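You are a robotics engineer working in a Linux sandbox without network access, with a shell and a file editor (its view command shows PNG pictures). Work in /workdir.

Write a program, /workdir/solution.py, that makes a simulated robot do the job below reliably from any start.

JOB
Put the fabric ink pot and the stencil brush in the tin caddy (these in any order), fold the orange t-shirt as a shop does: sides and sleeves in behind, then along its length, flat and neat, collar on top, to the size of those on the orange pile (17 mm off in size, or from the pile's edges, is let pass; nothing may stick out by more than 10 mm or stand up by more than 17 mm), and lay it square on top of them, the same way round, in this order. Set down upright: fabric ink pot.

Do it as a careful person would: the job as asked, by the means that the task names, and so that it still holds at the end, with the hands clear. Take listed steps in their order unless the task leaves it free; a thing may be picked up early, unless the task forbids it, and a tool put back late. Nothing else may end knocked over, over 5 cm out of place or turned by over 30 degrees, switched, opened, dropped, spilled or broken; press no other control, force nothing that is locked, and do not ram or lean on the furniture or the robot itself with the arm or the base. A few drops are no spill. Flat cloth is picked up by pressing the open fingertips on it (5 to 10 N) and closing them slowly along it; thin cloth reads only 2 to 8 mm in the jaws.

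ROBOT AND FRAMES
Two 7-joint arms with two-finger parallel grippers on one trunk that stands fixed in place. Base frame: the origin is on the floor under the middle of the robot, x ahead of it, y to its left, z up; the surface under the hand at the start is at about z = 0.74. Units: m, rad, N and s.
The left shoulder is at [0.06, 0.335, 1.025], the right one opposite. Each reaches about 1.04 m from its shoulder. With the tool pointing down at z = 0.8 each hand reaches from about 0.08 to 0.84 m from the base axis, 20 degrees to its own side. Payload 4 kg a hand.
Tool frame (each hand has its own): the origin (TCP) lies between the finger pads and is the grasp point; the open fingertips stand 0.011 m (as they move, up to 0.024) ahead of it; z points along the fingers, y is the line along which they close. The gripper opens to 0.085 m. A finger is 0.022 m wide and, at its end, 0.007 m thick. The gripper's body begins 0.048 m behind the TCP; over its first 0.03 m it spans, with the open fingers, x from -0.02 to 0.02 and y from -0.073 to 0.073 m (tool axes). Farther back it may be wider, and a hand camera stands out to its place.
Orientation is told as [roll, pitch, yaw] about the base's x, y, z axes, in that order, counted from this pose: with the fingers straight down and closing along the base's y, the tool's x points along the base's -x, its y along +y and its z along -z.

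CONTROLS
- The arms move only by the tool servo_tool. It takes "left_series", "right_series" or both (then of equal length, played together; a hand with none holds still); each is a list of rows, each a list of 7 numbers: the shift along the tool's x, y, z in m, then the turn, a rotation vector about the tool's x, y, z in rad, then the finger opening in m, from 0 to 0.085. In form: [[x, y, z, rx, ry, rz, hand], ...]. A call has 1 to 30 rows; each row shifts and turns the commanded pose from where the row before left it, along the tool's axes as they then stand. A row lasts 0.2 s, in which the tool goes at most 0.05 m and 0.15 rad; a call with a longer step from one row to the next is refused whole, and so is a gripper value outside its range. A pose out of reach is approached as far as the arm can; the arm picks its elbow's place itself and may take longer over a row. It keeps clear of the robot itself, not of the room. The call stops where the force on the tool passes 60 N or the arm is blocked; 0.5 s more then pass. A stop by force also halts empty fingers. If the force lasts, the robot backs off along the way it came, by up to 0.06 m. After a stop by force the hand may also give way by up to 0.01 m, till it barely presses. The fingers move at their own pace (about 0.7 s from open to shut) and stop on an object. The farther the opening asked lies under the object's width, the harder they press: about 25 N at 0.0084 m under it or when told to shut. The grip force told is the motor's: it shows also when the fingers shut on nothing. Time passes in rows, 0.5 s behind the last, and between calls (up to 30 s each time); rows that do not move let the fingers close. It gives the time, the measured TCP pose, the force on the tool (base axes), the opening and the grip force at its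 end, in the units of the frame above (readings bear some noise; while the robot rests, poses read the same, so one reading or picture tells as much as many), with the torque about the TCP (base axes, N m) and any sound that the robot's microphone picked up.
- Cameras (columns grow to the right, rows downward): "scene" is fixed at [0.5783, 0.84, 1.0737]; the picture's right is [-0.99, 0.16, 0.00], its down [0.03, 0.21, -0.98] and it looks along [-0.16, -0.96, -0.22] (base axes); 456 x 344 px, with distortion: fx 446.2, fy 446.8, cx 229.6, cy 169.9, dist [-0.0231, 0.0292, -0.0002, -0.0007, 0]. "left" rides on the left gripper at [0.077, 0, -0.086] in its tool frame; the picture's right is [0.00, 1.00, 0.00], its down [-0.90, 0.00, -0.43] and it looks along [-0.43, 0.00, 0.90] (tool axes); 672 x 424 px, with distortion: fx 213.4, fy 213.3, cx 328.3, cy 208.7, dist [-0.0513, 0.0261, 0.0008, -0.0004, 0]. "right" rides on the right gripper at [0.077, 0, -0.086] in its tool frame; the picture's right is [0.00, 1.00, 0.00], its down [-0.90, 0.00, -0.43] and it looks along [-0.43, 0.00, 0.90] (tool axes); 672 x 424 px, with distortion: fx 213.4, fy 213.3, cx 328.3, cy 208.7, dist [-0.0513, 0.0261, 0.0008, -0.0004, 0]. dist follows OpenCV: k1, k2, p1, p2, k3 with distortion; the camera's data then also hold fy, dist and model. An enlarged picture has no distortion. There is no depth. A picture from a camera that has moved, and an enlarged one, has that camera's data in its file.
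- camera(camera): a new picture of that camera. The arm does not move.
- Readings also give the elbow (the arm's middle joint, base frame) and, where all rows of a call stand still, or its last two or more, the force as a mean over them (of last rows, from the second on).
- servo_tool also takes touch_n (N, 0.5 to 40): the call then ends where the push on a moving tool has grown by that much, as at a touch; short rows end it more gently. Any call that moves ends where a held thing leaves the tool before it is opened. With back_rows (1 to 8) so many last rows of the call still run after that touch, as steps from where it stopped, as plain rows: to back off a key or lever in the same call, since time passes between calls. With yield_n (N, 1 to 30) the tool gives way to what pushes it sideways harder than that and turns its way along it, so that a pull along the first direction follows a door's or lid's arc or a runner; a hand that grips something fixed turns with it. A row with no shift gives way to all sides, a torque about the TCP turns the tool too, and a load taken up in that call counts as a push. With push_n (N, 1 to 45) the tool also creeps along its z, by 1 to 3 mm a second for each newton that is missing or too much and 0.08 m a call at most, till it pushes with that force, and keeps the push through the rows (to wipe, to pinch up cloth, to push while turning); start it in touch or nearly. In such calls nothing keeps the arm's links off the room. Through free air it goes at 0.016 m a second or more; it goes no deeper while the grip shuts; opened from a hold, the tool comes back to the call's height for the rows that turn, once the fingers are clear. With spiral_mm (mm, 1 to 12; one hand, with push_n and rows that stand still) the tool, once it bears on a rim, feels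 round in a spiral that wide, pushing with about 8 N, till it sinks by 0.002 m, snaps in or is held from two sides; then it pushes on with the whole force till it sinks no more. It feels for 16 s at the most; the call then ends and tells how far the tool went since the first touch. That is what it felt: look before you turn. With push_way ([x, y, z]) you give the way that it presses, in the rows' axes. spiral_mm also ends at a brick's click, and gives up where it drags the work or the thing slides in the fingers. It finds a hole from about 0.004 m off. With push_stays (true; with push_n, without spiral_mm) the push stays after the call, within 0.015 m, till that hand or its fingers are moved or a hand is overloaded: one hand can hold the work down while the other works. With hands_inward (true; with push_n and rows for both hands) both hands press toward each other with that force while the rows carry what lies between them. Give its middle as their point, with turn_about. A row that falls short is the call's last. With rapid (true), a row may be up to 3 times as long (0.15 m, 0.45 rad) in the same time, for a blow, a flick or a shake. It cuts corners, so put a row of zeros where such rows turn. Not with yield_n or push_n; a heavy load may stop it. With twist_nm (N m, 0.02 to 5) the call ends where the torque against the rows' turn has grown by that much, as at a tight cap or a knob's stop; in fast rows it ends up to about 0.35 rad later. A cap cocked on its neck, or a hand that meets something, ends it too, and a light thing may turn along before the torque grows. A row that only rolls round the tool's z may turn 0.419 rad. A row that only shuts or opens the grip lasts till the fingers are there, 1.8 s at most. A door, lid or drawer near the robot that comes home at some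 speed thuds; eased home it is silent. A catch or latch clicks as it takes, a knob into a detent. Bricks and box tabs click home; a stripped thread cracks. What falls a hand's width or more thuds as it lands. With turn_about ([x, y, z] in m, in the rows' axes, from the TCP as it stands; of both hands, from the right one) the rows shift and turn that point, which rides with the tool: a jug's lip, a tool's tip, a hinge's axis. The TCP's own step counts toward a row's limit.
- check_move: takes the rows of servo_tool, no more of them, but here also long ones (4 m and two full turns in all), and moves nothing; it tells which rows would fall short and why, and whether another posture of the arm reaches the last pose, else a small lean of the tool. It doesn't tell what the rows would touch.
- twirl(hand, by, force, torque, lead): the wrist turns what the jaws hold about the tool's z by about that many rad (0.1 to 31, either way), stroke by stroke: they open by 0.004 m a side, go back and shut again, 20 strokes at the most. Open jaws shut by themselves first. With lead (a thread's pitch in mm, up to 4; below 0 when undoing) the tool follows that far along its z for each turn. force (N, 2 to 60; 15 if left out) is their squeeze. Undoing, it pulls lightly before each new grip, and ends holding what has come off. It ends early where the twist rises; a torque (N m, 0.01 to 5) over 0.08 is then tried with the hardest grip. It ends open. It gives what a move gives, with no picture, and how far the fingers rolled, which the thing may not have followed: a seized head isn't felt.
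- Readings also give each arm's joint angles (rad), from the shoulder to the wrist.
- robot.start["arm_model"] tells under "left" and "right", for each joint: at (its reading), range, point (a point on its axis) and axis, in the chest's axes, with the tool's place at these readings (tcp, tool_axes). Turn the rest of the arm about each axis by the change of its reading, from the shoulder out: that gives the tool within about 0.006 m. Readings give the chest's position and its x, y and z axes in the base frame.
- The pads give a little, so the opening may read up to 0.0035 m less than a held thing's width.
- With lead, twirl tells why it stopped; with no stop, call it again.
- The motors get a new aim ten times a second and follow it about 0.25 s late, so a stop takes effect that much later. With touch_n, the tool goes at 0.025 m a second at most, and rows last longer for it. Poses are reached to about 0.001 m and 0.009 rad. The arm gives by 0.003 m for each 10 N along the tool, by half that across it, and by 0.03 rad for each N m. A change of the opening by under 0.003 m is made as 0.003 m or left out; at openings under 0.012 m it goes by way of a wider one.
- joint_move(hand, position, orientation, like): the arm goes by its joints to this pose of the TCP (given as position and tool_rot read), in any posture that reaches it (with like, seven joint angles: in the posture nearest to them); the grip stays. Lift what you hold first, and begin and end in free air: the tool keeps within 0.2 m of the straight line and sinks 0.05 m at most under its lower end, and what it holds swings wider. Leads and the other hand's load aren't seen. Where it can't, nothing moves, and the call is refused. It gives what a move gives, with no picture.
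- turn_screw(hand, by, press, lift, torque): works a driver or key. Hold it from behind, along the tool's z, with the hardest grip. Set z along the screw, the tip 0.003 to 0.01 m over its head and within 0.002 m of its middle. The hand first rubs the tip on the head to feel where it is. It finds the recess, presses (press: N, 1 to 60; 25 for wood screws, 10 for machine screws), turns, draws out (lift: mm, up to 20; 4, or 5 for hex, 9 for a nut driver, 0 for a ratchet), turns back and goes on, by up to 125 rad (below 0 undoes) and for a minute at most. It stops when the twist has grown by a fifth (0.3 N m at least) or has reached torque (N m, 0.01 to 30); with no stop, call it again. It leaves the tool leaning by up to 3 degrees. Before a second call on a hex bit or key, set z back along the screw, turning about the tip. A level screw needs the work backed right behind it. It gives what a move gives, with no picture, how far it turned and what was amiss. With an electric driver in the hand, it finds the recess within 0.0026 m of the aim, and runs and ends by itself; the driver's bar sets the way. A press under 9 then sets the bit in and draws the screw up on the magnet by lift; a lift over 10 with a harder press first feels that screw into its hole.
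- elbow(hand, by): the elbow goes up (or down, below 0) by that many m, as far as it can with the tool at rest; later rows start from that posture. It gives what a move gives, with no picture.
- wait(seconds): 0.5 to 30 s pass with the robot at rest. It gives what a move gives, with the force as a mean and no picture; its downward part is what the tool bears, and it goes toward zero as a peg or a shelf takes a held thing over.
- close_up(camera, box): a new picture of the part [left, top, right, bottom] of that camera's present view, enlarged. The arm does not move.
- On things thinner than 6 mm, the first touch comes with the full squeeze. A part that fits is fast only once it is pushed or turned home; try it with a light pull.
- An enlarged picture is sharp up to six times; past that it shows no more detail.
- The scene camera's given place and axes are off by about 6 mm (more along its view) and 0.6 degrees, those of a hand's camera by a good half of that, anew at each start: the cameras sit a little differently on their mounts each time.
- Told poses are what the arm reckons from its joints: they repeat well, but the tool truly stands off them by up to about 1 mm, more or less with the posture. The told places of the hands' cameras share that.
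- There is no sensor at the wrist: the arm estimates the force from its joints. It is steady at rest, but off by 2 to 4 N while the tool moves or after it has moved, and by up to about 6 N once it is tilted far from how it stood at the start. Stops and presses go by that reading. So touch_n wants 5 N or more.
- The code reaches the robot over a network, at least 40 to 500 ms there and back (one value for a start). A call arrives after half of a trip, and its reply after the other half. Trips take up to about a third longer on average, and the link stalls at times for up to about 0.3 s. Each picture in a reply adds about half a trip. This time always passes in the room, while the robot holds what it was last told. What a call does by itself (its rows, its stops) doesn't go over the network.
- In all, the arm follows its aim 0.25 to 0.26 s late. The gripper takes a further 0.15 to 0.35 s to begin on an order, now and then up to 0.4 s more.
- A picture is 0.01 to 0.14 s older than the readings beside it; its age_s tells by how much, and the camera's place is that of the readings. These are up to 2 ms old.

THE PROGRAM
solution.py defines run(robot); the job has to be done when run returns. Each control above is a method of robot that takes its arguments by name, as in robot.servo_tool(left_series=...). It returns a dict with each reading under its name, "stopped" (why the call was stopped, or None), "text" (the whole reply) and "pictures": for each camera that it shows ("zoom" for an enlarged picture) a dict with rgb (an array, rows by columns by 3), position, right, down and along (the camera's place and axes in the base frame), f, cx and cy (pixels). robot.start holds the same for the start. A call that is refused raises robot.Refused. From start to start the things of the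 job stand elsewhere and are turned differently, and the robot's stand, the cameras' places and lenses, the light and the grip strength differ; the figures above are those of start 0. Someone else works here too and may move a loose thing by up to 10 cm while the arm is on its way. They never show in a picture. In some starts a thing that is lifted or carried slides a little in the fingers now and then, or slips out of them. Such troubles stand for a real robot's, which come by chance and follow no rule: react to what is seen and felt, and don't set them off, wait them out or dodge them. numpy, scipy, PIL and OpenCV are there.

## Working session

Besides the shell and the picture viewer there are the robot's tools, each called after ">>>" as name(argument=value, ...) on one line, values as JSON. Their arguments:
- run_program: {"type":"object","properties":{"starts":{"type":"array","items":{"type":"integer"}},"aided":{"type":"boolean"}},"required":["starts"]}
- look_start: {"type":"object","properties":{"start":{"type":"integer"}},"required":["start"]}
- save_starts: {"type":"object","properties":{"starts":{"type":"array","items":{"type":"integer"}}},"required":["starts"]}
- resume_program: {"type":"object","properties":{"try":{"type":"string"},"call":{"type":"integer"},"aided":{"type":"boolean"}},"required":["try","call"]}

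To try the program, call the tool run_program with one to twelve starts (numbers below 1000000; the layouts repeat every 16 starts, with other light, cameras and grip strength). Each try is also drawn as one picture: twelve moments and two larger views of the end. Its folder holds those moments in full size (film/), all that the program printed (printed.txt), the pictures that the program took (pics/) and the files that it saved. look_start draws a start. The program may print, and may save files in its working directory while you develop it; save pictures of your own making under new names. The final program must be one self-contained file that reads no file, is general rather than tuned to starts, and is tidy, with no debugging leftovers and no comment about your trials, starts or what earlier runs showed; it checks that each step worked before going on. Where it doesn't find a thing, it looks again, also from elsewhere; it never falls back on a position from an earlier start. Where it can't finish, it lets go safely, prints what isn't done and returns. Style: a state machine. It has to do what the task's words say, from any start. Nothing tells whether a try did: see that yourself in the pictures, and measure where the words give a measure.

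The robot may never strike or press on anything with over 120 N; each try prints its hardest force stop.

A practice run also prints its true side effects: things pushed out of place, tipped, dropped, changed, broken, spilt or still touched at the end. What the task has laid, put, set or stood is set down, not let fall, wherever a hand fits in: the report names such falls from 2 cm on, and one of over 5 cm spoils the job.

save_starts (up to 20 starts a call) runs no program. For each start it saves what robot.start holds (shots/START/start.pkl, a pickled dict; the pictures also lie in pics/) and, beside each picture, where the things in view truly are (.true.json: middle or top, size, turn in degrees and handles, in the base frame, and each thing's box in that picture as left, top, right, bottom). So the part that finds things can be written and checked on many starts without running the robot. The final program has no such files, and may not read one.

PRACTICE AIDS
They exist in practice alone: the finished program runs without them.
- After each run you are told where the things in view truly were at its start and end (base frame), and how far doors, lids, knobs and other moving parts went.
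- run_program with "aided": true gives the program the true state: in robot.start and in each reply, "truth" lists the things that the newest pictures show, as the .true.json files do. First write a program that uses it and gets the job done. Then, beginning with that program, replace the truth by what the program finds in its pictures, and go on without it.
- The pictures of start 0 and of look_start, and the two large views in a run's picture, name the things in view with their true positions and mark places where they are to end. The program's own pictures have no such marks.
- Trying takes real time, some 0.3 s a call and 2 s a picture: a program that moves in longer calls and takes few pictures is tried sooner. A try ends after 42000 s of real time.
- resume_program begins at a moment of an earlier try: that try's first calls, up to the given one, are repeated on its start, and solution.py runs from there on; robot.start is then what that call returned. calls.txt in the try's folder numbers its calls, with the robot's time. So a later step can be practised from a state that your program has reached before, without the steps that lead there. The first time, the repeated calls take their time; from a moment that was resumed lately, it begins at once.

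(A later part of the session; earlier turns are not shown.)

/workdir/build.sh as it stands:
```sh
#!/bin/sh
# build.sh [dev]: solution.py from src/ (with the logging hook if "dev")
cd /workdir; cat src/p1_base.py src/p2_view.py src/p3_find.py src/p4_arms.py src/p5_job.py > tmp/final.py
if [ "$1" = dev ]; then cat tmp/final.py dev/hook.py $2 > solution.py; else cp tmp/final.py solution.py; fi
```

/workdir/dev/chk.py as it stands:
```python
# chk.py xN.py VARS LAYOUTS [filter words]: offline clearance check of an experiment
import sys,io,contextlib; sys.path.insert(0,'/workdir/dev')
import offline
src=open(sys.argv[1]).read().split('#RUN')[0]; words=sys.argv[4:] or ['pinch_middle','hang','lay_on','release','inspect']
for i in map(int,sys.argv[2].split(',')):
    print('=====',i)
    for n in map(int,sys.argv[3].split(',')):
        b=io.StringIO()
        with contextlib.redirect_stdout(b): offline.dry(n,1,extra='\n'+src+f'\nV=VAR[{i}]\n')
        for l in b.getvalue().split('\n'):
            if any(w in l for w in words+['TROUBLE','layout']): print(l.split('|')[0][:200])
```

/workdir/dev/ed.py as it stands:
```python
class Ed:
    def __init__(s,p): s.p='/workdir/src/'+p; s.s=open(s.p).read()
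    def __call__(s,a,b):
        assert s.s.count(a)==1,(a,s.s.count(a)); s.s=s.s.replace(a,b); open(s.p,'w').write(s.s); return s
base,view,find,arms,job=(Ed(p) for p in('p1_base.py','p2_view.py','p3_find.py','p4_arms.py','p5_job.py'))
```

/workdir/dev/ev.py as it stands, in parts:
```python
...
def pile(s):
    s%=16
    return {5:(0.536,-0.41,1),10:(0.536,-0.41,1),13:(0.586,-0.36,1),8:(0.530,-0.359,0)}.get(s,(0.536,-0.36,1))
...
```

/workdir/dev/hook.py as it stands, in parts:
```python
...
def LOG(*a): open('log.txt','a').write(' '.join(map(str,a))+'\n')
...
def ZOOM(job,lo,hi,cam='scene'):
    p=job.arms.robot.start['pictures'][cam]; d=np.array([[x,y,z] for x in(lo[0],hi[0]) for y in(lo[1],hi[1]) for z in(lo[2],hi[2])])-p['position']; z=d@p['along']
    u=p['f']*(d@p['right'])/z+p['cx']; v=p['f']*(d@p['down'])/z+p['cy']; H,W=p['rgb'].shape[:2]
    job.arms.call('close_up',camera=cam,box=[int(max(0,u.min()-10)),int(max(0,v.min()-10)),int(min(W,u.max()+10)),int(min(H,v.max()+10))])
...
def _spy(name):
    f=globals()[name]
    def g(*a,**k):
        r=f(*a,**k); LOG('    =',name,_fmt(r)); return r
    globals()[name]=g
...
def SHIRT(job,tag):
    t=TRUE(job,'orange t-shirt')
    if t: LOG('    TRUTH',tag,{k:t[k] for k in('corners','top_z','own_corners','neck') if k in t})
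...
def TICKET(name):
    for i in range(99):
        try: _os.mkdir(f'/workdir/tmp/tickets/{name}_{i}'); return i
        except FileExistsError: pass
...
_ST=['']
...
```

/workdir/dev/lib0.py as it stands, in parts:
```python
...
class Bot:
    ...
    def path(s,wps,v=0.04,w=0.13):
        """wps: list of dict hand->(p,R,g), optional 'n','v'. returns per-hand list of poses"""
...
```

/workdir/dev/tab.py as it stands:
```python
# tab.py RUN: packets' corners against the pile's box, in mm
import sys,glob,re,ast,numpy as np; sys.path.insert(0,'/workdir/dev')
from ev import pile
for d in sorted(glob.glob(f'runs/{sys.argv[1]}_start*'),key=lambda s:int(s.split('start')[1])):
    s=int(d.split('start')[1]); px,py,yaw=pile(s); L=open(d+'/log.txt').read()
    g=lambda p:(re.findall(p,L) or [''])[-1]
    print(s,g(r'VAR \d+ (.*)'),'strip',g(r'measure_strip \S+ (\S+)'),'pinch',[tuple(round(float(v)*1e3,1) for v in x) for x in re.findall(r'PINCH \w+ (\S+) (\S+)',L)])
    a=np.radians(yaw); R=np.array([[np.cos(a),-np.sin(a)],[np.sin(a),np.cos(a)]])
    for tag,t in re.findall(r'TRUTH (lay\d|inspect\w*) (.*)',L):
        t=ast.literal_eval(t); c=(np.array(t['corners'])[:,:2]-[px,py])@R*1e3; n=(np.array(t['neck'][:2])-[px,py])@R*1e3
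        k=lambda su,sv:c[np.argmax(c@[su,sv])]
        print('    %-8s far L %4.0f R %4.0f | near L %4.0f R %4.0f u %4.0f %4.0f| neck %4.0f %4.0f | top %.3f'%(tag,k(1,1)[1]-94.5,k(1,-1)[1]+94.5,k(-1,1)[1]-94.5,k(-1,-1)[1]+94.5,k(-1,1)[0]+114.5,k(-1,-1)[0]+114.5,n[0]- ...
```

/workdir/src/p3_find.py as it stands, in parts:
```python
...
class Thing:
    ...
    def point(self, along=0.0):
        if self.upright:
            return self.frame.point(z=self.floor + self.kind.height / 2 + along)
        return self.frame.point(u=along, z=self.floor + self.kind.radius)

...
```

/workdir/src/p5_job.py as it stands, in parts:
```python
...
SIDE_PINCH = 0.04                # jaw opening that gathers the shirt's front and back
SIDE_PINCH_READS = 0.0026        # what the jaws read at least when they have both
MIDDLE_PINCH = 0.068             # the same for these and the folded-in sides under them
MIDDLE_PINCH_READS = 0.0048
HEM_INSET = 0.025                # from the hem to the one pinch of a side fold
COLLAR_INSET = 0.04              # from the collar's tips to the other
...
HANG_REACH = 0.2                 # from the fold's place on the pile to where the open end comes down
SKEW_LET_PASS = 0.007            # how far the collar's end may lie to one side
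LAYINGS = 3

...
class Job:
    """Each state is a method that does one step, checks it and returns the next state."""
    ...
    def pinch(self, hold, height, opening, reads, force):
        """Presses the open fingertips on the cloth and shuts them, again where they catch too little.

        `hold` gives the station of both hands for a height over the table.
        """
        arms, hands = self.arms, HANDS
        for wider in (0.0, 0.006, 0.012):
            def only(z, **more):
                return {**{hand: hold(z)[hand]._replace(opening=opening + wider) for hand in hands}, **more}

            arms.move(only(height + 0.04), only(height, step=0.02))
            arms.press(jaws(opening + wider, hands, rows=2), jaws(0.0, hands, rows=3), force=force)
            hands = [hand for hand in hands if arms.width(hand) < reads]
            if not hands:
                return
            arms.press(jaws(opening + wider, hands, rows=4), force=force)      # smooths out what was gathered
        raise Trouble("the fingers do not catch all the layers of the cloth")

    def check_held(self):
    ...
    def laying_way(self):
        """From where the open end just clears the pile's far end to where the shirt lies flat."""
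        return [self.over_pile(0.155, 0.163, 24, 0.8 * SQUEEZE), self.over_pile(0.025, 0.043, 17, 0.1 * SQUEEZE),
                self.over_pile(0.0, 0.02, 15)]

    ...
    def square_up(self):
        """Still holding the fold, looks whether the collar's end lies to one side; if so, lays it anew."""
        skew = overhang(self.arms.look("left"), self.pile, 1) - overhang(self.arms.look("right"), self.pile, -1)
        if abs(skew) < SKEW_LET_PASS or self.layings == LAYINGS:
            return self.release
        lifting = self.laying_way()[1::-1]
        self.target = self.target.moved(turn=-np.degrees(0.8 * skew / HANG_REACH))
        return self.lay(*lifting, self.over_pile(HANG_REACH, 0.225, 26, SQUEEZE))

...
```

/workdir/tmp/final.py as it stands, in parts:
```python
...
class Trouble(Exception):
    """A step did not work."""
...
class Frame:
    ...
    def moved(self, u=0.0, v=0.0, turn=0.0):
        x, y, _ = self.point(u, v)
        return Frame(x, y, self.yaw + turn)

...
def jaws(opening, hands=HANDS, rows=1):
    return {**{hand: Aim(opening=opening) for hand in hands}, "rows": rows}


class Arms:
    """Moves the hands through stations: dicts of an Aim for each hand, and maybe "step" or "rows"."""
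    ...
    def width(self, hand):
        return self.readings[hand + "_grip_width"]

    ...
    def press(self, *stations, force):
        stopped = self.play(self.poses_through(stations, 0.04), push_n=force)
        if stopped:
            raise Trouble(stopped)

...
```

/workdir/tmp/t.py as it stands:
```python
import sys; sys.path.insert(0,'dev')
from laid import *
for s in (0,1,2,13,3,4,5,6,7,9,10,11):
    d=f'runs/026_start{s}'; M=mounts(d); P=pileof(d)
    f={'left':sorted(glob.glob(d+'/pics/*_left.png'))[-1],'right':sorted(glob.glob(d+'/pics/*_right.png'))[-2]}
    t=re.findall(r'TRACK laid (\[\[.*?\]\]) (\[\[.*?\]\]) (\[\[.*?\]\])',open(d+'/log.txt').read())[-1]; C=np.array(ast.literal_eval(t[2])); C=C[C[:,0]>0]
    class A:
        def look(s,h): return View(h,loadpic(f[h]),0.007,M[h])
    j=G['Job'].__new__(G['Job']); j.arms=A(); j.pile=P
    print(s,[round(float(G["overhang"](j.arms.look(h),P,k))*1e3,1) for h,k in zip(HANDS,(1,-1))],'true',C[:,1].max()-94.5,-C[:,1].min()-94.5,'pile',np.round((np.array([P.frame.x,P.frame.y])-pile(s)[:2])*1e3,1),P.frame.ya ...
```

```bash
cd /workdir; python3 - <<'E'
import sys; sys.path.insert(0,'dev')
from ed import *
find('''    edges = [outward[row][-1] for row in redness > level if row.any()]
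    fringe = 0.004           # the pile's lower shirts show this much beyond the top one
    return max(0.0, np.percentile(edges, 75) - fringe) if edges else 0.0
''','''    edges = outward[np.argmax((redness < level) & (outward > -0.005), axis=1)]
    fringe = 0.005           # the pile's lower shirts show this much beyond the top one
    return max(0.0, np.percentile(edges, 75) - fringe)
''')
job("self.target.moved(turn=-np.degrees(0.8 * skew / HANG_REACH))","self.target.moved(turn=-np.degrees(np.clip(0.8 * skew, -0.015, 0.015) / HANG_REACH))")
E
./build.sh; python3 tmp/t.py
cat > dev/x11.py <<'E'
VAR=[0.02,-0.02]; V=0
#RUN
E
cat > tmp/x.py <<'E'
VAR=[0.02,-0.02]; V=0
overhang=lambda view,pile,side: max(0,V*side)
#RUN
E
python3 dev/chk.py tmp/x.py 0,1 0,5,13 fold_first draw turn_onto square release inspect pinch_middle
```

```text
0 [7.0, 6.0] true 3.5 4.5 pile [-0.2 -2.4] 1.4 0.2161 0.1839
1 [0.0, 8.0] true -11.5 10.5 pile [-0.9 -0.2] 2.0 0.2169 0.1847
2 [0.0, 11.0] true -18.5 14.5 pile [ 0.8 -0.9] 1.4 0.2167 0.186
13 [0.0, 3.0] true -4.5 -5.5 pile [-0.7 -1.8] 1.5 0.2154 0.1859
3 [1.0, 5.0] true -10.5 4.5 pile [ 0.1 -2. ] 1.6 0.2165 0.1852
4 [7.0, 4.3] true 13.5 0.5 pile [-0.7 -1.8] 1.4 0.2157 0.1835
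5 [21.3, 8.0] true 23.5 3.5 pile [ 0.3 -2.1] 1.0 0.2155 0.1843
6 [25.3, 0.0] true 27.5 -4.5 pile [ 0.6 -1.1] 1.3 0.2176 0.1868
7 [15.3, 4.0] true 16.5 -1.5 pile [-1.4 -2. ] 1.2 0.2164 0.1834
9 [3.0, 0.0] true 15.5 -11.5 pile [-1.2 -1.8] 1.2 0.2175 0.1867
10 [0.0, 14.0] true -14.5 12.5 pile [-0.4 -2.5] 0.7 0.2166 0.1883
11 [6.0, 0.0] true 1.5 -4.5 pile [ 0.1 -1.5] 1.6 0.2156 0.1853
===== 0
  turn_onto_pile t=213 grip=0.019 rq6=0.127 
  square_up      t=220 wall=-0.500 rq6=0.143 
  square_up      t=226 wall=-0.513 
layout 0 t=238 ['r90/15', 'r51/15']
  draw_onto_pile t=206 arm=0.146 
  turn_onto_pile t=212 arm=0.154 grip=0.019 rq6=0.124 
  square_up      t=218 wall=-0.500 rq6=0.132 
  square_up      t=224 armgrip=0.083 grip=0.014 wall=-0.513 llim=0.000 rq6=0.144 err=0.026 step=0.410 
  release        t=227 rq6=0.144 
layout 5 t=236 ['r90/15', 'r47/15']
  turn_onto_pile t=245 grip=0.019 
  square_up      t=251 wall=-0.500 
  square_up      t=257 armgrip=0.054 grip=0.006 wall=-0.513 llim=0.000 err=0.085 step=0.349 
layout 13 t=269 ['r90/15', 'l-17/15', 'r-25/15']
===== 1
  turn_onto_pile t=213 grip=0.019 rq6=0.127 
  square_up      t=220 rq6=0.117 
  square_up      t=226 wall=-0.497 rq6=0.111 
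  release        t=229 wall=-0.500 rq6=0.111 
  inspect        t=234 step=0.459 
layout 0 t=238 ['r90/15', 'r51/15']
  draw_onto_pile t=206 arm=0.146 
  turn_onto_pile t=212 arm=0.154 grip=0.019 rq6=0.124 
  square_up      t=218 rq6=0.121 
  square_up      t=224 wall=-0.497 rq6=0.121 
  release        t=227 wall=-0.500 rq6=0.121 step=0.308 
  inspect        t=233 step=0.306 
layout 5 t=236 ['r90/15', 'r47/15']
  turn_onto_pile t=245 grip=0.019 
  square_up      t=257 wall=-0.497 
  release        t=260 wall=-0.500 
  inspect        t=265 step=0.354 
layout 13 t=269 ['r90/15', 'l-17/15', 'r-25/15']
```

```bash
cd /workdir; python3 - <<'E'
import sys; sys.path.insert(0,'dev')
from ed import *
job('''        if abs(skew) < SKEW_LET_PASS or self.layings == LAYINGS:
            return self.release
        lifting = self.laying_way()[1::-1]
        self.target = self.target.moved(turn=-np.degrees(np.clip(0.8 * skew, -0.015, 0.015) / HANG_REACH))
''','''        yaw = self.target.yaw - np.degrees(0.8 * skew / HANG_REACH)
        yaw = np.clip(yaw, self.pile.frame.yaw - MOST_TURN, self.pile.frame.yaw + MOST_TURN)
        if abs(yaw - self.target.yaw) < LEAST_TURN or self.layings == LAYINGS:
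            return self.release
        lifting = self.laying_way()[1::-1]
        self.target = replace(self.target, yaw=yaw)
''')
job("SKEW_LET_PASS = 0.007            # how far the collar's end may lie to one side\n","LEAST_TURN, MOST_TURN = 1.6, 4.5  # by which a shirt that lies askew is turned and laid anew\n")
job("SIDE_PINCH_READS = 0.0026 ","SIDE_PINCH_READS = 0.0033 ")
job('''            if not hands:
                return
            arms.press(jaws(opening + wider, hands, rows=4), force=force)      # smooths out what was gathered
        raise Trouble("the fingers do not catch all the layers of the cloth")
''','''            if not hands or wider == WIDER[-1]:
                break
            arms.press(jaws(opening + wider, hands, rows=4), force=force)      # smooths out what was gathered
        if any(arms.width(hand) < 0.75 * reads for hand in hands):
            raise Trouble("the fingers do not catch all the layers of the cloth")
''')
job("for wider in (0.0, 0.006, 0.012):","for wider in WIDER:")
job("HEM_INSET = 0.025 ","WIDER = (0.0, 0.006, 0.012)      # added to these openings, try by try\nHEM_INSET = 0.025 ")
E
cat > dev/x11.py <<'E'
VAR=[0.040,0.044]; V=VAR[0]
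#RUN
_spy('overhang')
_sq=Job.square_up
def _s(s):
    global LEAST_TURN
    LEAST_TURN=-1 if s.layings==1 else 1.6
    LOG('    HELD',s.arms.width('left'),s.arms.width('right'),'yaw',s.target.yaw-s.pile.frame.yaw)
    c=s.pile.frame.point(z=0.74); ZOOM(s,c+[-0.15,-0.13,0],c+[0.15,0.13,0.11]); SHIRT(s,f'lay{s.layings}')
    return _sq(s)
_s.__name__='square_up'; Job.square_up=_s
def run(robot):
    global SIDE_PINCH
    i=TICKET('x11'); SIDE_PINCH=VAR[i%len(VAR)]; LOG('VAR',i,SIDE_PINCH)
    Job(robot).run()
E
./build.sh; python3 dev/chk.py tmp/x.py 0,1 0,5,13 fold_first draw turn_onto square release inspect pinch_middle; ./build.sh dev dev/x11.py; python3 -c "import solution"; grep -n "TRUTH lay\|TRUTH inspect" runs/02[45]*/log.txt | head -2 | cut -c1-200
```

```text
===== 0
  turn_onto_pile t=213 grip=0.019 rq6=0.127 
  square_up      t=220 wall=-0.501 rq6=0.143 
  release        t=222 rq6=0.143 
layout 0 t=232 ['r90/15', 'r51/15']
  draw_onto_pile t=206 arm=0.146 
  turn_onto_pile t=212 arm=0.154 grip=0.019 rq6=0.124 
  square_up      t=218 wall=-0.501 rq6=0.132 
  release        t=221 rq6=0.132 
layout 5 t=230 ['r90/15', 'r47/15']
  turn_onto_pile t=245 grip=0.019 
  square_up      t=251 wall=-0.501 
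layout 13 t=263 ['r90/15', 'l-17/15', 'r-25/15']
===== 1
  turn_onto_pile t=213 grip=0.019 rq6=0.127 
  square_up      t=220 rq6=0.117 
  release        t=222 wall=-0.495 rq6=0.117 
  inspect        t=228 step=0.327 
layout 0 t=232 ['r90/15', 'r51/15']
  draw_onto_pile t=206 arm=0.146 
  turn_onto_pile t=212 arm=0.154 grip=0.019 rq6=0.124 
  square_up      t=218 rq6=0.121 
  release        t=221 wall=-0.495 rq6=0.121 
layout 5 t=230 ['r90/15', 'r47/15']
  turn_onto_pile t=245 grip=0.019 
  release        t=254 wall=-0.495 
layout 13 t=263 ['r90/15', 'l-17/15', 'r-25/15']
runs/024_start0/log.txt:260:    TRUTH inspect {'corners': [[0.626, -0.468, 0.789], [0.61, -0.237, 0.778], [0.42, -0.281, 0.801], [0.427, -0.453, 0.795]], 'top_z': 0.819, 'own_corners': [[0.61, -0.271,
runs/024_start1/log.txt:260:    TRUTH inspect {'corners': [[0.639, -0.449, 0.789], [0.624, -0.247, 0.777], [0.424, -0.275, 0.793], [0.435, -0.452, 0.798]], 'top_z': 0.818, 'own_corners': [[0.613, -0.2
```

```bash
cd /workdir; python3 - <<'E'
s=open('dev/x11.py').read()
s=s.replace("; SHIRT(s,f'lay{s.layings}')","")
s=s.replace("def run(robot):","""_lk=Arms.look
def _look(a,hand):
    v=_lk(a,hand)
    if _ST[0]=='square_up' and hand=='left': SHIRT(JOB,f'lay{JOB.layings}')
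    return v
Arms.look=_look
def run(robot):""").replace("global SIDE_PINCH","global SIDE_PINCH,JOB").replace("Job(robot).run()","JOB=Job(robot); JOB.run()")
open('dev/x11.py','w').write(s)
E
./build.sh dev dev/x11.py; python3 -c "import solution"
```

```text
(no output)
```

>>> run_program(starts=[0,1,2,3,4,5,6,7,9,10,11,13], aided=true)

```text
start 0: the program ran to its end; ended at 273 s after 101 calls; force stops 0; side effects: none; picture: runs/027_start0/film.png
truly, at the start (base frame, m): fabric ink pot middle [0.51, -0.214, 0.766], turned -98.0 degrees; tin caddy top [0.735, -0.365, 0.743], turned -90.0 degrees; stencil brush middle [0.545, 0.254, 0.787], turned -113.0 degrees; orange t-shirt middle [0.646, -0.005, 0.742], its own corners (two of the hem, then the upper outer ends) [[0.415, 0.161, 0.742], [0.415, -0.172, 0.742], [0.761, -0.258, 0.743], [0.761, 0.247, 0.743]], the middle of its top edge [0.849, -0.005, 0.742], 100% lying open; folded orange t-shirt middle [0.536, -0.36, 0.771], turned -89.0 degrees; folded orange t-shirt middle [0.535, -0.368, 0.75], turned -91.0 degrees; tin caddy middle [0.735, -0.365, 0.755], turned -90.0 degrees
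truly, at the end (base frame, m): fabric ink pot middle [0.757, -0.398, 0.77], turned 171.0 degrees; tin caddy top [0.735, -0.365, 0.743], turned -90.0 degrees; stencil brush middle [0.759, -0.325, 0.791], turned -164.0 degrees; orange t-shirt middle [0.528, -0.36, 0.794], its own corners (two of the hem, then the upper outer ends) [[0.619, -0.304, 0.783], [0.591, -0.402, 0.794], [0.586, -0.328, 0.8], [0.59, -0.378, 0.786]], the middle of its top edge [0.653, -0.365, 0.782], 32% lying open; folded orange t-shirt middle [0.536, -0.36, 0.771], turned -89.0 degrees; folded orange t-shirt middle [0.535, -0.368, 0.75], turned -91.0 degrees; tin caddy middle [0.735, -0.365, 0.755], turned -90.0 degrees
inspect: the t-shirt stands out over the pile
Not done: lay it square on the pile.

start 1: the program ran to its end; ended at 291 s after 105 calls; force stops 0; side effects: none; picture: runs/027_start1/film.png
truly, at the start (base frame, m): fabric ink pot middle [0.573, -0.209, 0.766], turned -89.0 degrees; tin caddy top [0.735, -0.365, 0.743], turned -90.0 degrees; stencil brush middle [0.595, 0.273, 0.787], turned -57.0 degrees; orange t-shirt middle [0.646, -0.005, 0.742], its own corners (two of the hem, then the upper outer ends) [[0.415, 0.161, 0.742], [0.415, -0.172, 0.742], [0.761, -0.258, 0.743], [0.761, 0.247, 0.743]], the middle of its top edge [0.849, -0.005, 0.742], 100% lying open; folded orange t-shirt middle [0.536, -0.36, 0.771], turned -89.0 degrees; folded orange t-shirt middle [0.535, -0.368, 0.75], turned -91.0 degrees; checked napkin middle [0.607, 0.469, 0.76], its own corners [[0.706, 0.527, 0.741], [0.653, 0.406, 0.741], [0.652, 0.416, 0.756], [0.493, 0.545, 0.741]], 28% lying open; tin caddy middle [0.735, -0.365, 0.755], turned -90.0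 degrees
truly, at the end (base frame, m): fabric ink pot middle [0.756, -0.393, 0.77], turned -180.0 degrees; tin caddy top [0.735, -0.365, 0.743], turned -90.0 degrees; stencil brush middle [0.756, -0.324, 0.791], turned -103.0 degrees; orange t-shirt middle [0.527, -0.358, 0.793], its own corners (two of the hem, then the upper outer ends) [[0.611, -0.264, 0.785], [0.603, -0.418, 0.788], [0.579, -0.319, 0.801], [0.585, -0.371, 0.796]], the middle of its top edge [0.65, -0.368, 0.783], 33% lying open; folded orange t-shirt middle [0.536, -0.36, 0.771], turned -89.0 degrees; folded orange t-shirt middle [0.535, -0.368, 0.75], turned -91.0 degrees; tin caddy middle [0.735, -0.365, 0.755], turned -90.0 degrees
inspect: the t-shirt stands out over the pile
Not done: lay it square on the pile.

start 2: the program ran to its end; ended at 272 s after 100 calls; force stops 0; side effects: none; picture: runs/027_start2/film.png
truly, at the start (base frame, m): fabric ink pot middle [0.564, -0.206, 0.766], turned -87.0 degrees; tin caddy top [0.735, -0.365, 0.743], turned -90.0 degrees; stencil brush middle [0.5, 0.181, 0.787], turned -96.0 degrees; orange t-shirt middle [0.646, -0.005, 0.742], its own corners (two of the hem, then the upper outer ends) [[0.415, 0.162, 0.742], [0.415, -0.171, 0.742], [0.761, -0.257, 0.743], [0.761, 0.247, 0.743]], the middle of its top edge [0.849, -0.005, 0.742], 100% lying open; folded orange t-shirt middle [0.536, -0.36, 0.771], turned -89.0 degrees; folded orange t-shirt middle [0.535, -0.368, 0.75], turned -91.0 degrees; tin caddy middle [0.735, -0.365, 0.755], turned -90.0 degrees
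truly, at the end (base frame, m): fabric ink pot middle [0.756, -0.397, 0.77], turned -177.0 degrees; tin caddy top [0.735, -0.365, 0.743], turned -90.0 degrees; stencil brush middle [0.76, -0.329, 0.791], turned -146.0 degrees; orange t-shirt middle [0.525, -0.358, 0.795], its own corners (two of the hem, then the upper outer ends) [[0.603, -0.307, 0.8], [0.587, -0.371, 0.786], [0.589, -0.312, 0.805], [0.586, -0.373, 0.793]], the middle of its top edge [0.645, -0.356, 0.783], 31% lying open; folded orange t-shirt middle [0.536, -0.36, 0.771], turned -89.0 degrees; folded orange t-shirt middle [0.535, -0.368, 0.75], turned -91.0 degrees; tin caddy middle [0.735, -0.365, 0.755], turned -90.0 degrees
The job is done.

start 3: the program ran to its end; ended at 290 s after 118 calls; force stops 0; side effects: none; picture: runs/027_start3/film.png
truly, at the start (base frame, m): fabric ink pot middle [0.559, -0.208, 0.766], turned -77.0 degrees; tin caddy top [0.735, -0.365, 0.743], turned -90.0 degrees; stencil brush middle [0.562, 0.296, 0.752], turned 133.0 degrees; orange t-shirt middle [0.646, -0.005, 0.742], its own corners (two of the hem, then the upper outer ends) [[0.415, 0.162, 0.742], [0.415, -0.171, 0.742], [0.761, -0.257, 0.743], [0.761, 0.247, 0.743]], the middle of its top edge [0.849, -0.005, 0.742], 100% lying open; folded orange t-shirt middle [0.536, -0.36, 0.771], turned -89.0 degrees; folded orange t-shirt middle [0.535, -0.368, 0.75], turned -91.0 degrees; tin caddy middle [0.735, -0.365, 0.755], turned -90.0 degrees; checked napkin middle [0.607, 0.469, 0.76], its own corners [[0.706, 0.527, 0.741], [0.652, 0.406, 0.741], [0.652, 0.416, 0.756], [0.493, 0.545, 0.741]], 28% lying open
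truly, at the end (base frame, m): fabric ink pot middle [0.76, -0.398, 0.77], turned -166.0 degrees; tin caddy top [0.735, -0.365, 0.743], turned -90.0 degrees; stencil brush middle [0.736, -0.333, 0.756], turned -52.0 degrees; orange t-shirt middle [0.526, -0.359, 0.794], its own corners (two of the hem, then the upper outer ends) [[0.606, -0.279, 0.786], [0.603, -0.397, 0.791], [0.595, -0.334, 0.796], [0.58, -0.376, 0.786]], the middle of its top edge [0.651, -0.358, 0.782], 32% lying open; folded orange t-shirt middle [0.536, -0.36, 0.771], turned -89.0 degrees; folded orange t-shirt middle [0.535, -0.368, 0.75], turned -91.0 degrees; tin caddy middle [0.735, -0.365, 0.755], turned -90.0 degrees
inspect: the t-shirt stands out over the pile
Not done: lay it square on the pile.

start 4: the program ran to its end; ended at 297 s after 119 calls; force stops 0; side effects: none; picture: runs/027_start4/film.png
truly, at the start (base frame, m): fabric ink pot middle [0.505, -0.214, 0.766], turned -80.0 degrees; tin caddy top [0.735, -0.365, 0.743], turned -90.0 degrees; stencil brush middle [0.465, 0.197, 0.787], turned -119.0 degrees; orange t-shirt middle [0.646, -0.005, 0.742], its own corners (two of the hem, then the upper outer ends) [[0.415, 0.161, 0.742], [0.415, -0.172, 0.742], [0.761, -0.258, 0.743], [0.761, 0.247, 0.743]], the middle of its top edge [0.849, -0.005, 0.742], 100% lying open; folded orange t-shirt middle [0.536, -0.36, 0.771], turned -89.0 degrees; folded orange t-shirt middle [0.535, -0.368, 0.75], turned -91.0 degrees; tin caddy middle [0.735, -0.365, 0.755], turned -90.0 degrees
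truly, at the end (base frame, m): fabric ink pot middle [0.754, -0.398, 0.77], turned 75.0 degrees; tin caddy top [0.735, -0.365, 0.743], turned -90.0 degrees; stencil brush middle [0.759, -0.326, 0.791], turned -172.0 degrees; orange t-shirt middle [0.524, -0.357, 0.795], its own corners (two of the hem, then the upper outer ends) [[0.606, -0.282, 0.786], [0.603, -0.382, 0.785], [0.583, -0.313, 0.803], [0.596, -0.368, 0.785]], the middle of its top edge [0.648, -0.376, 0.783], 31% lying open; folded orange t-shirt middle [0.536, -0.36, 0.771], turned -89.0 degrees; folded orange t-shirt middle [0.535, -0.368, 0.75], turned -91.0 degrees; tin caddy middle [0.735, -0.365, 0.755], turned -90.0 degrees
The job is done.

start 5: the program ran to its end; ended at 254 s after 101 calls; force stops 0; side effects: none; picture: runs/027_start5/film.png
truly, at the start (base frame, m): fabric ink pot middle [0.499, -0.257, 0.766], turned -91.0 degrees; tin caddy top [0.735, -0.415, 0.743], turned -90.0 degrees; stencil brush middle [0.542, 0.18, 0.787], turned -120.0 degrees; orange t-shirt middle [0.646, -0.055, 0.742], its own corners (two of the hem, then the upper outer ends) [[0.415, 0.111, 0.742], [0.415, -0.222, 0.742], [0.761, -0.308, 0.743], [0.761, 0.197, 0.743]], the middle of its top edge [0.849, -0.055, 0.742], 100% lying open; folded orange t-shirt middle [0.536, -0.41, 0.771], turned -89.0 degrees; folded orange t-shirt middle [0.535, -0.418, 0.75], turned -91.0 degrees; tin caddy middle [0.735, -0.415, 0.755], turned -90.0 degrees
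truly, at the end (base frame, m): fabric ink pot middle [0.757, -0.447, 0.77], turned 179.0 degrees; tin caddy top [0.735, -0.415, 0.743], turned -90.0 degrees; stencil brush middle [0.761, -0.377, 0.791], turned -167.0 degrees; orange t-shirt middle [0.527, -0.407, 0.794], its own corners (two of the hem, then the upper outer ends) [[0.609, -0.331, 0.787], [0.601, -0.476, 0.787], [0.599, -0.385, 0.797], [0.597, -0.412, 0.795]], the middle of its top edge [0.649, -0.402, 0.783], 32% lying open; folded orange t-shirt middle [0.536, -0.41, 0.771], turned -89.0 degrees; folded orange t-shirt middle [0.535, -0.418, 0.75], turned -91.0 degrees; tin caddy middle [0.735, -0.415, 0.755], turned -90.0 degrees
inspect: the t-shirt stands out over the pile
Not done: lay it square on the pile.

start 6: the program ran to its end; ended at 293 s after 101 calls; force stops 0; side effects: none; picture: runs/027_start6/film.png
truly, at the start (base frame, m): fabric ink pot middle [0.48, -0.205, 0.766], turned -82.0 degrees; tin caddy top [0.735, -0.365, 0.743], turned -90.0 degrees; stencil brush middle [0.587, 0.258, 0.787], turned -116.0 degrees; orange t-shirt middle [0.646, -0.005, 0.742], its own corners (two of the hem, then the upper outer ends) [[0.415, 0.162, 0.742], [0.415, -0.171, 0.742], [0.761, -0.257, 0.743], [0.761, 0.247, 0.743]], the middle of its top edge [0.849, -0.005, 0.742], 100% lying open; folded orange t-shirt middle [0.536, -0.36, 0.771], turned -89.0 degrees; folded orange t-shirt middle [0.535, -0.368, 0.75], turned -91.0 degrees; tin caddy middle [0.735, -0.365, 0.755], turned -90.0 degrees; checked napkin middle [0.607, 0.469, 0.76], its own corners [[0.706, 0.527, 0.741], [0.652, 0.406, 0.741], [0.652, 0.416, 0.756], [0.493, 0.545, 0.741]], 28%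 lying open
truly, at the end (base frame, m): fabric ink pot middle [0.754, -0.398, 0.77], turned -173.0 degrees; tin caddy top [0.735, -0.365, 0.743], turned -90.0 degrees; stencil brush middle [0.76, -0.328, 0.791], turned -165.0 degrees; orange t-shirt middle [0.534, -0.359, 0.793], its own corners (two of the hem, then the upper outer ends) [[0.614, -0.28, 0.787], [0.61, -0.404, 0.785], [0.609, -0.331, 0.793], [0.582, -0.378, 0.788]], the middle of its top edge [0.655, -0.359, 0.777], 31% lying open; folded orange t-shirt middle [0.536, -0.36, 0.771], turned -89.0 degrees; folded orange t-shirt middle [0.535, -0.368, 0.75], turned -91.0 degrees; tin caddy middle [0.735, -0.365, 0.755], turned -90.0 degrees; checked napkin middle [0.607, 0.469, 0.76], its own corners [[0.706, 0.527, 0.741], [0.652, 0.406, 0.741], [0.652, 0.416, 0.756], [0.493, 0.545, 0.741]], 28% lying open
inspect: the t-shirt stands out over the pile
Not done: lay it square on the pile.

start 7: the program ran to its end; ended at 277 s after 104 calls; force stops 0; side effects: none; picture: runs/027_start7/film.png
truly, at the start (base frame, m): fabric ink pot middle [0.479, -0.207, 0.766], turned -101.0 degrees; tin caddy top [0.735, -0.365, 0.743], turned -90.0 degrees; stencil brush middle [0.573, 0.186, 0.787], turned -126.0 degrees; orange t-shirt middle [0.646, -0.005, 0.742], its own corners (two of the hem, then the upper outer ends) [[0.415, 0.161, 0.742], [0.415, -0.172, 0.742], [0.761, -0.258, 0.743], [0.761, 0.247, 0.743]], the middle of its top edge [0.849, -0.005, 0.742], 100% lying open; folded orange t-shirt middle [0.536, -0.36, 0.771], turned -89.0 degrees; folded orange t-shirt middle [0.535, -0.368, 0.75], turned -91.0 degrees; tin caddy middle [0.735, -0.365, 0.755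], turned -90.0 degrees; checked napkin middle [0.607, 0.469, 0.76], its own corners [[0.706, 0.527, 0.741], [0.653, 0.406, 0.741], [0.652, 0.416, 0.756], [0.493, 0.545, 0.741]], 28% lying open
truly, at the end (base frame, m): fabric ink pot middle [0.754, -0.395, 0.77], turned 168.0 degrees; tin caddy top [0.735, -0.365, 0.743], turned -90.0 degrees; stencil brush middle [0.759, -0.325, 0.791], turned -171.0 degrees; orange t-shirt middle [0.525, -0.36, 0.794], its own corners (two of the hem, then the upper outer ends) [[0.61, -0.292, 0.787], [0.588, -0.393, 0.789], [0.589, -0.332, 0.795], [0.588, -0.366, 0.783]], the middle of its top edge [0.649, -0.369, 0.783], 32% lying open; folded orange t-shirt middle [0.536, -0.36, 0.771], turned -89.0 degrees; folded orange t-shirt middle [0.535, -0.368, 0.75], turned -91.0 degrees; tin caddy middle [0.735, -0.365, 0.755], turned -90.0 degrees; checked napkin middle [0.607, 0.469, 0.76], its own corners [[0.706, 0.527, 0.741], [0.653, 0.406, 0.741], [0.652, 0.416, 0.756], [0.493, 0.545, 0.741]], 28% lying open
inspect: the t-shirt stands out over the pile
Not done: lay it square on the pile.

start 9: the program ran to its end; ended at 295 s after 118 calls; force stops 0; side effects: none; picture: runs/027_start9/film.png
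truly, at the start (base frame, m): fabric ink pot middle [0.559, -0.206, 0.766], turned -86.0 degrees; tin caddy top [0.735, -0.365, 0.743], turned -90.0 degrees; stencil brush middle [0.61, 0.287, 0.752], turned -83.0 degrees; orange t-shirt middle [0.646, -0.005, 0.742], its own corners (two of the hem, then the upper outer ends) [[0.415, 0.161, 0.742], [0.415, -0.172, 0.742], [0.761, -0.258, 0.743], [0.761, 0.247, 0.743]], the middle of its top edge [0.849, -0.005, 0.742], 100% lying open; folded orange t-shirt middle [0.536, -0.36, 0.771], turned -89.0 degrees; folded orange t-shirt middle [0.535, -0.368, 0.75], turned -91.0 degrees
truly, at the end (base frame, m): fabric ink pot middle [0.754, -0.404, 0.77], turned 180.0 degrees; tin caddy top [0.735, -0.365, 0.743], turned -90.0 degrees; stencil brush middle [0.735, -0.333, 0.756], turned -53.0 degrees; orange t-shirt middle [0.53, -0.36, 0.796], its own corners (two of the hem, then the upper outer ends) [[0.593, -0.298, 0.787], [0.61, -0.392, 0.793], [0.594, -0.322, 0.804], [0.579, -0.369, 0.787]], the middle of its top edge [0.654, -0.37, 0.781], 30% lying open; folded orange t-shirt middle [0.536, -0.36, 0.771], turned -89.0 degrees; folded orange t-shirt middle [0.535, -0.368, 0.75], turned -91.0 degrees; tin caddy middle [0.735, -0.365, 0.755], turned -90.0 degrees
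inspect: the t-shirt stands out over the pile
Not done: lay it square on the pile.

start 10: the program ran to its end; ended at 290 s after 100 calls; force stops 0; side effects: none; picture: runs/027_start10/film.png
truly, at the start (base frame, m): fabric ink pot middle [0.493, -0.269, 0.766], turned -91.0 degrees; tin caddy top [0.735, -0.415, 0.743], turned -90.0 degrees; stencil brush middle [0.478, 0.168, 0.787], turned -58.0 degrees; orange t-shirt middle [0.646, -0.055, 0.742], its own corners (two of the hem, then the upper outer ends) [[0.415, 0.112, 0.742], [0.415, -0.221, 0.742], [0.761, -0.307, 0.743], [0.761, 0.197, 0.743]], the middle of its top edge [0.849, -0.055, 0.742], 100% lying open; folded orange t-shirt middle [0.536, -0.41, 0.771], turned -89.0 degrees; folded orange t-shirt middle [0.535, -0.418, 0.75], turned -91.0 degrees; tin caddy middle [0.735, -0.415, 0.755], turned -90.0 degrees
truly, at the end (base frame, m): fabric ink pot middle [0.754, -0.45, 0.77], turned 178.0 degrees; tin caddy top [0.735, -0.415, 0.743], turned -90.0 degrees; stencil brush middle [0.76, -0.379, 0.791], turned -100.0 degrees; orange t-shirt middle [0.525, -0.407, 0.795], its own corners (two of the hem, then the upper outer ends) [[0.613, -0.358, 0.786], [0.597, -0.422, 0.787], [0.58, -0.365, 0.799], [0.578, -0.409, 0.802]], the middle of its top edge [0.646, -0.42, 0.783], 31% lying open; folded orange t-shirt middle [0.536, -0.41, 0.771], turned -89.0 degrees; folded orange t-shirt middle [0.535, -0.418, 0.75], turned -91.0 degrees; tin caddy middle [0.735, -0.415, 0.755], turned -90.0 degrees; checked napkin middle [0.607, 0.419, 0.76], its own corners [[0.706, 0.477, 0.741], [0.652, 0.356, 0.741], [0.652, 0.366, 0.756], [0.493, 0.495, 0.741]], 28%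 lying open
The job is done.

start 11: the program ran to its end; ended at 258 s after 104 calls; force stops 0; side effects: none; picture: runs/027_start11/film.png
truly, at the start (base frame, m): fabric ink pot middle [0.54, -0.206, 0.766], turned -71.0 degrees; tin caddy top [0.735, -0.365, 0.743], turned -90.0 degrees; stencil brush middle [0.565, 0.238, 0.787], turned -105.0 degrees; orange t-shirt middle [0.646, -0.005, 0.742], its own corners (two of the hem, then the upper outer ends) [[0.415, 0.161, 0.742], [0.415, -0.172, 0.742], [0.761, -0.258, 0.743], [0.761, 0.247, 0.743]], the middle of its top edge [0.849, -0.005, 0.742], 100% lying open; folded orange t-shirt middle [0.536, -0.36, 0.771], turned -89.0 degrees; folded orange t-shirt middle [0.535, -0.368, 0.75], turned -91.0 degrees; tin caddy middle [0.735, -0.365, 0.755], turned -90.0 degrees; checked napkin middle [0.607, 0.469, 0.76], its own corners [[0.706, 0.527, 0.741], [0.653, 0.406, 0.741], [0.652, 0.416, 0.756], [0.493, 0.545, 0.741]], 28% lying open
truly, at the end (base frame, m): fabric ink pot middle [0.752, -0.398, 0.77], turned -163.0 degrees; tin caddy top [0.735, -0.365, 0.743], turned -90.0 degrees; stencil brush middle [0.76, -0.328, 0.791], turned -153.0 degrees; orange t-shirt middle [0.527, -0.362, 0.795], its own corners (two of the hem, then the upper outer ends) [[0.613, -0.311, 0.786], [0.609, -0.411, 0.79], [0.588, -0.335, 0.809], [0.578, -0.387, 0.795]], the middle of its top edge [0.643, -0.368, 0.783], 30% lying open; folded orange t-shirt middle [0.536, -0.36, 0.771], turned -89.0 degrees; folded orange t-shirt middle [0.535, -0.368, 0.75], turned -91.0 degrees; tin caddy middle [0.735, -0.365, 0.755], turned -90.0 degrees; checked napkin middle [0.607, 0.469, 0.76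], its own corners [[0.706, 0.527, 0.741], [0.653, 0.406, 0.741], [0.652, 0.416, 0.756], [0.493, 0.545, 0.741]], 28% lying open
The job is done.

start 13: the program ran to its end; ended at 280 s after 117 calls; force stops 0; side effects: none; picture: runs/027_start13/film.png
truly, at the start (base frame, m): fabric ink pot middle [0.578, -0.208, 0.766], turned -85.0 degrees; tin caddy top [0.785, -0.365, 0.743], turned -90.0 degrees; stencil brush middle [0.535, 0.266, 0.752], turned -17.0 degrees; orange t-shirt middle [0.696, -0.005, 0.742], its own corners (two of the hem, then the upper outer ends) [[0.465, 0.162, 0.742], [0.465, -0.171, 0.742], [0.811, -0.257, 0.743], [0.811, 0.247, 0.743]], the middle of its top edge [0.899, -0.005, 0.742], 100% lying open; folded orange t-shirt middle [0.586, -0.36, 0.771], turned -89.0 degrees; folded orange t-shirt middle [0.585, -0.368, 0.75], turned -91.0 degrees; checked napkin middle [0.657, 0.469, 0.76], its own corners [[0.756, 0.527, 0.741], [0.702, 0.406, 0.741], [0.702, 0.416, 0.756], [0.543, 0.545, 0.741]], 28% lying open
truly, at the end (base frame, m): fabric ink pot middle [0.804, -0.403, 0.77], turned 178.0 degrees; tin caddy top [0.785, -0.365, 0.743], turned -90.0 degrees; stencil brush middle [0.783, -0.332, 0.756], turned -50.0 degrees; orange t-shirt middle [0.578, -0.359, 0.794], its own corners (two of the hem, then the upper outer ends) [[0.661, -0.281, 0.786], [0.66, -0.4, 0.784], [0.639, -0.321, 0.802], [0.643, -0.365, 0.792]], the middle of its top edge [0.699, -0.366, 0.783], 31% lying open; folded orange t-shirt middle [0.586, -0.36, 0.771], turned -89.0 degrees; folded orange t-shirt middle [0.585, -0.368, 0.75], turned -91.0 degrees; tin caddy middle [0.785, -0.365, 0.755], turned -90.0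 degrees; checked napkin middle [0.657, 0.469, 0.76], its own corners [[0.756, 0.527, 0.741], [0.702, 0.406, 0.741], [0.702, 0.416, 0.756], [0.543, 0.545, 0.741]], 28% lying open
The job is done.
```

```bash
cd /workdir; python3 dev/tab.py 027; for s in 0 1 2 3 4 5 6 7 9 10 11 13; do echo $s $(grep -E "HELD|= overhang" runs/027_start$s/log.txt | sed 's/= overhang/o/' | awk '{ if($1=="o") printf "o%.0f ", $2*1000; else printf "| held %.1f %.1f yaw %.1f ", $2*1000,$3*1000,$5}'); done; python3 dev/ev.py 027
```

```text
0 0.044 strip 0.4394x0.1792 pinch [(6.1, 6.5), (6.8, 7.2), (7.6, 6.8)]
    lay1     far L    8 R   -1 | near L   -9 R   10 u   22   18| neck    2   -7 | top 0.827
    lay2     far L    8 R   -3 | near L  -12 R   10 u   21   17| neck    2   -7 | top 0.827
    inspect  far L    8 R   -3 | near L   -8 R   12 u   16   -1| neck    2   -7 | top 0.819
1 0.04 strip 0.4327x0.1837 pinch [(4.4, 4.8), (3.7, 5.4), (7.5, 8.5)]
    lay1     far L   -2 R   -8 | near L   -7 R    3 u   15   17| neck   -2  -13 | top 0.826
    lay2     far L   11 R    2 | near L   -7 R    4 u   10   20| neck   -1   -2 | top 0.827
    lay3     far L    4 R  -13 | near L   -6 R    3 u   12   16| neck   -1  -10 | top 0.826
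    inspect  far L    4 R  -13 | near L   -3 R    1 u    7    1| neck   -1  -10 | top 0.816
2 0.044 strip 0.4368x0.1836 pinch [(3.6, 5.6), (5.3, 5.3), (6.0, 7.7)]
    lay1     far L    1 R    1 | near L   -8 R   10 u   18   14| neck   -6   -4 | top 0.825
    lay2     far L    6 R   -0 | near L   -8 R    9 u   18   14| neck   -5    2 | top 0.825
    inspect  far L    6 R    6 | near L   -4 R    6 u   11    1| neck   -5    2 | top 0.816
3 0.044 strip 0.4345x0.1820 pinch [(3.5, 4.8), (3.5, 3.5), (7.7, 7.7)]
    lay1     far L   -3 R   -1 | near L   -8 R    2 u   16   22| neck   -3   -7 | top 0.826
    lay2     far L    4 R   -8 | near L   -8 R    1 u   14   25| neck   -0    0 | top 0.824
    inspect  far L    5 R   -7 | near L   -5 R    2 u    5    2| neck    1   -0 | top 0.816
4 0.04 strip 0.4365x0.1765 pinch [(4.8, 4.4), (4.8, 4.8), (5.9, 7.7)]
    lay1     far L    5 R  -10 | near L   -8 R    9 u   19   17| neck   -5  -17 | top 0.828
    lay2     far L    8 R  -12 | near L   -7 R    8 u   19   18| neck   -3  -18 | top 0.828
    inspect  far L    8 R  -13 | near L   -7 R   11 u   10    0| neck   -3  -18 | top 0.819
5 0.04 strip 0.4353x0.1816 pinch [(4.4, 3.6), (4.0, 4.4), (7.2, 7.2)]
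    lay1     far L   30 R   19 | near L  -10 R    8 u   16   21| neck   -2   23 | top 0.833
    lay2     far L   21 R    2 | near L   -9 R    8 u   25   13| neck   -1    6 | top 0.832
    inspect  far L   21 R    2 | near L  -15 R    5 u    4    3| neck   -1    6 | top 0.819
6 0.04 strip 0.4356x0.1854 pinch [(4.4, 3.6), (4.0, 4.0), (6.8, 6.4)]
    lay1     far L    4 R   -4 | near L   -7 R    4 u   19   19| neck    5    2 | top 0.820
    lay2     far L    3 R   -3 | near L   -7 R    3 u   21   18| neck    6   -0 | top 0.820
    inspect  far L    3 R   -4 | near L   -8 R    2 u   11   13| neck    4   -1 | top 0.814
7 0.04 strip 0.4349x0.1792 pinch [(5.2, 5.7), (4.7, 5.2), (7.3, 7.3)]
    lay1     far L   19 R   -6 | near L   -8 R    3 u   22   17| neck   -2   -2 | top 0.829
    lay2     far L   13 R  -13 | near L   -8 R    4 u   23   11| neck   -2  -11 | top 0.828
    inspect  far L   13 R  -13 | near L   -5 R    7 u   13   -8| neck   -2  -11 | top 0.819
9 0.044 strip 0.4356x0.1835 pinch [(5.1, 3.5), (4.5, 3.8), (6.1, 6.7)]
    lay1     far L   -5 R   -0 | near L   -3 R   10 u   19   18| neck    2   -6 | top 0.821
    lay2     far L  -10 R   -7 | near L   -3 R    9 u   21   15| neck    3  -12 | top 0.822
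    inspect  far L   -9 R   -7 | near L   -4 R    9 u   11   11| neck    3  -12 | top 0.820
10 0.04 strip 0.4381x0.1813 pinch [(4.9, 3.6), (4.9, 4.3), (7.2, 7.2)]
    lay1     far L   -0 R  -13 | near L   -2 R   13 u   24   15| neck   -6  -20 | top 0.829
    lay2     far L   11 R   -5 | near L   -1 R   11 u   20   19| neck   -5  -11 | top 0.829
    inspect  far L   11 R   -5 | near L   -7 R    8 u    7    3| neck   -5  -12 | top 0.815
11 0.044 strip 0.4349x0.1823 pinch [(4.4, 4.0), (4.8, 4.4), (7.2, 7.6)]
    lay1     far L    3 R    5 | near L   -6 R    9 u   16   14| neck   -5   -1 | top 0.826
    lay2     far L    5 R   -2 | near L   -5 R    9 u   16   13| neck   -5    0 | top 0.826
    lay3     far L    4 R  -11 | near L   -5 R    9 u   20   10| neck   -8   -9 | top 0.826
    inspect  far L    3 R  -11 | near L   -2 R    7 u   16   -0| neck   -8  -10 | top 0.815
13 0.044 strip 0.4338x0.1802 pinch [(4.3, 3.9), (3.9, 4.7), (7.0, 6.2)]
    lay1     far L   10 R  -16 | near L   -4 R    9 u   23   16| neck   -3  -13 | top 0.821
    lay2     far L   17 R  -12 | near L  -10 R    2 u   14   25| neck   -2   -8 | top 0.821
    inspect  far L   17 R  -12 | near L  -11 R    9 u    6    2| neck   -2   -8 | top 0.817
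0 | held 6.1 6.5 yaw 0.0 o8 o8 | held 6.1 6.5 yaw 0.0 o11 o11
1 | held 6.1 7.5 yaw 0.0 o2 o12 | held 6.1 7.5 yaw 2.3 o13 o4 | held 6.1 7.5 yaw 0.2 o8 o12
2 | held 4.8 6.8 yaw 0.0 o4 o3 | held 4.8 6.8 yaw -0.2 o6 o3
3 | held 6.1 7.2 yaw 0.0 o3 o10 | held 6.1 7.2 yaw 1.5 o11 o8
4 | held 5.3 6.8 yaw 0.0 o3 o6 | held 5.3 6.8 yaw 0.7 o6 o9
5 | held 6.8 6.4 yaw 0.0 o20 o0 | held 6.8 6.4 yaw -4.5 o14 o4
6 | held 4.8 4.8 yaw 0.0 o9 o3 | held 4.8 4.8 yaw -1.4 o8 o7
7 | held 4.7 6.8 yaw 0.0 o20 o7 | held 4.7 6.8 yaw -3.0 o17 o11
9 | held 5.1 4.8 yaw 0.0 o6 o0 | held 5.1 4.8 yaw -1.4 o0 o5
10 | held 5.9 6.8 yaw 0.0 o0 o11 | held 5.9 6.8 yaw 2.5 o5 o5
11 | held 6.4 6.8 yaw 0.0 o4 o2 | held 6.4 6.8 yaw -0.4 o10 o2 | held 6.4 6.8 yaw -2.2 o3 o7
13 | held 4.3 6.2 yaw 0.0 o5 o13 | held 4.3 5.9 yaw 1.8 o11 o9
```

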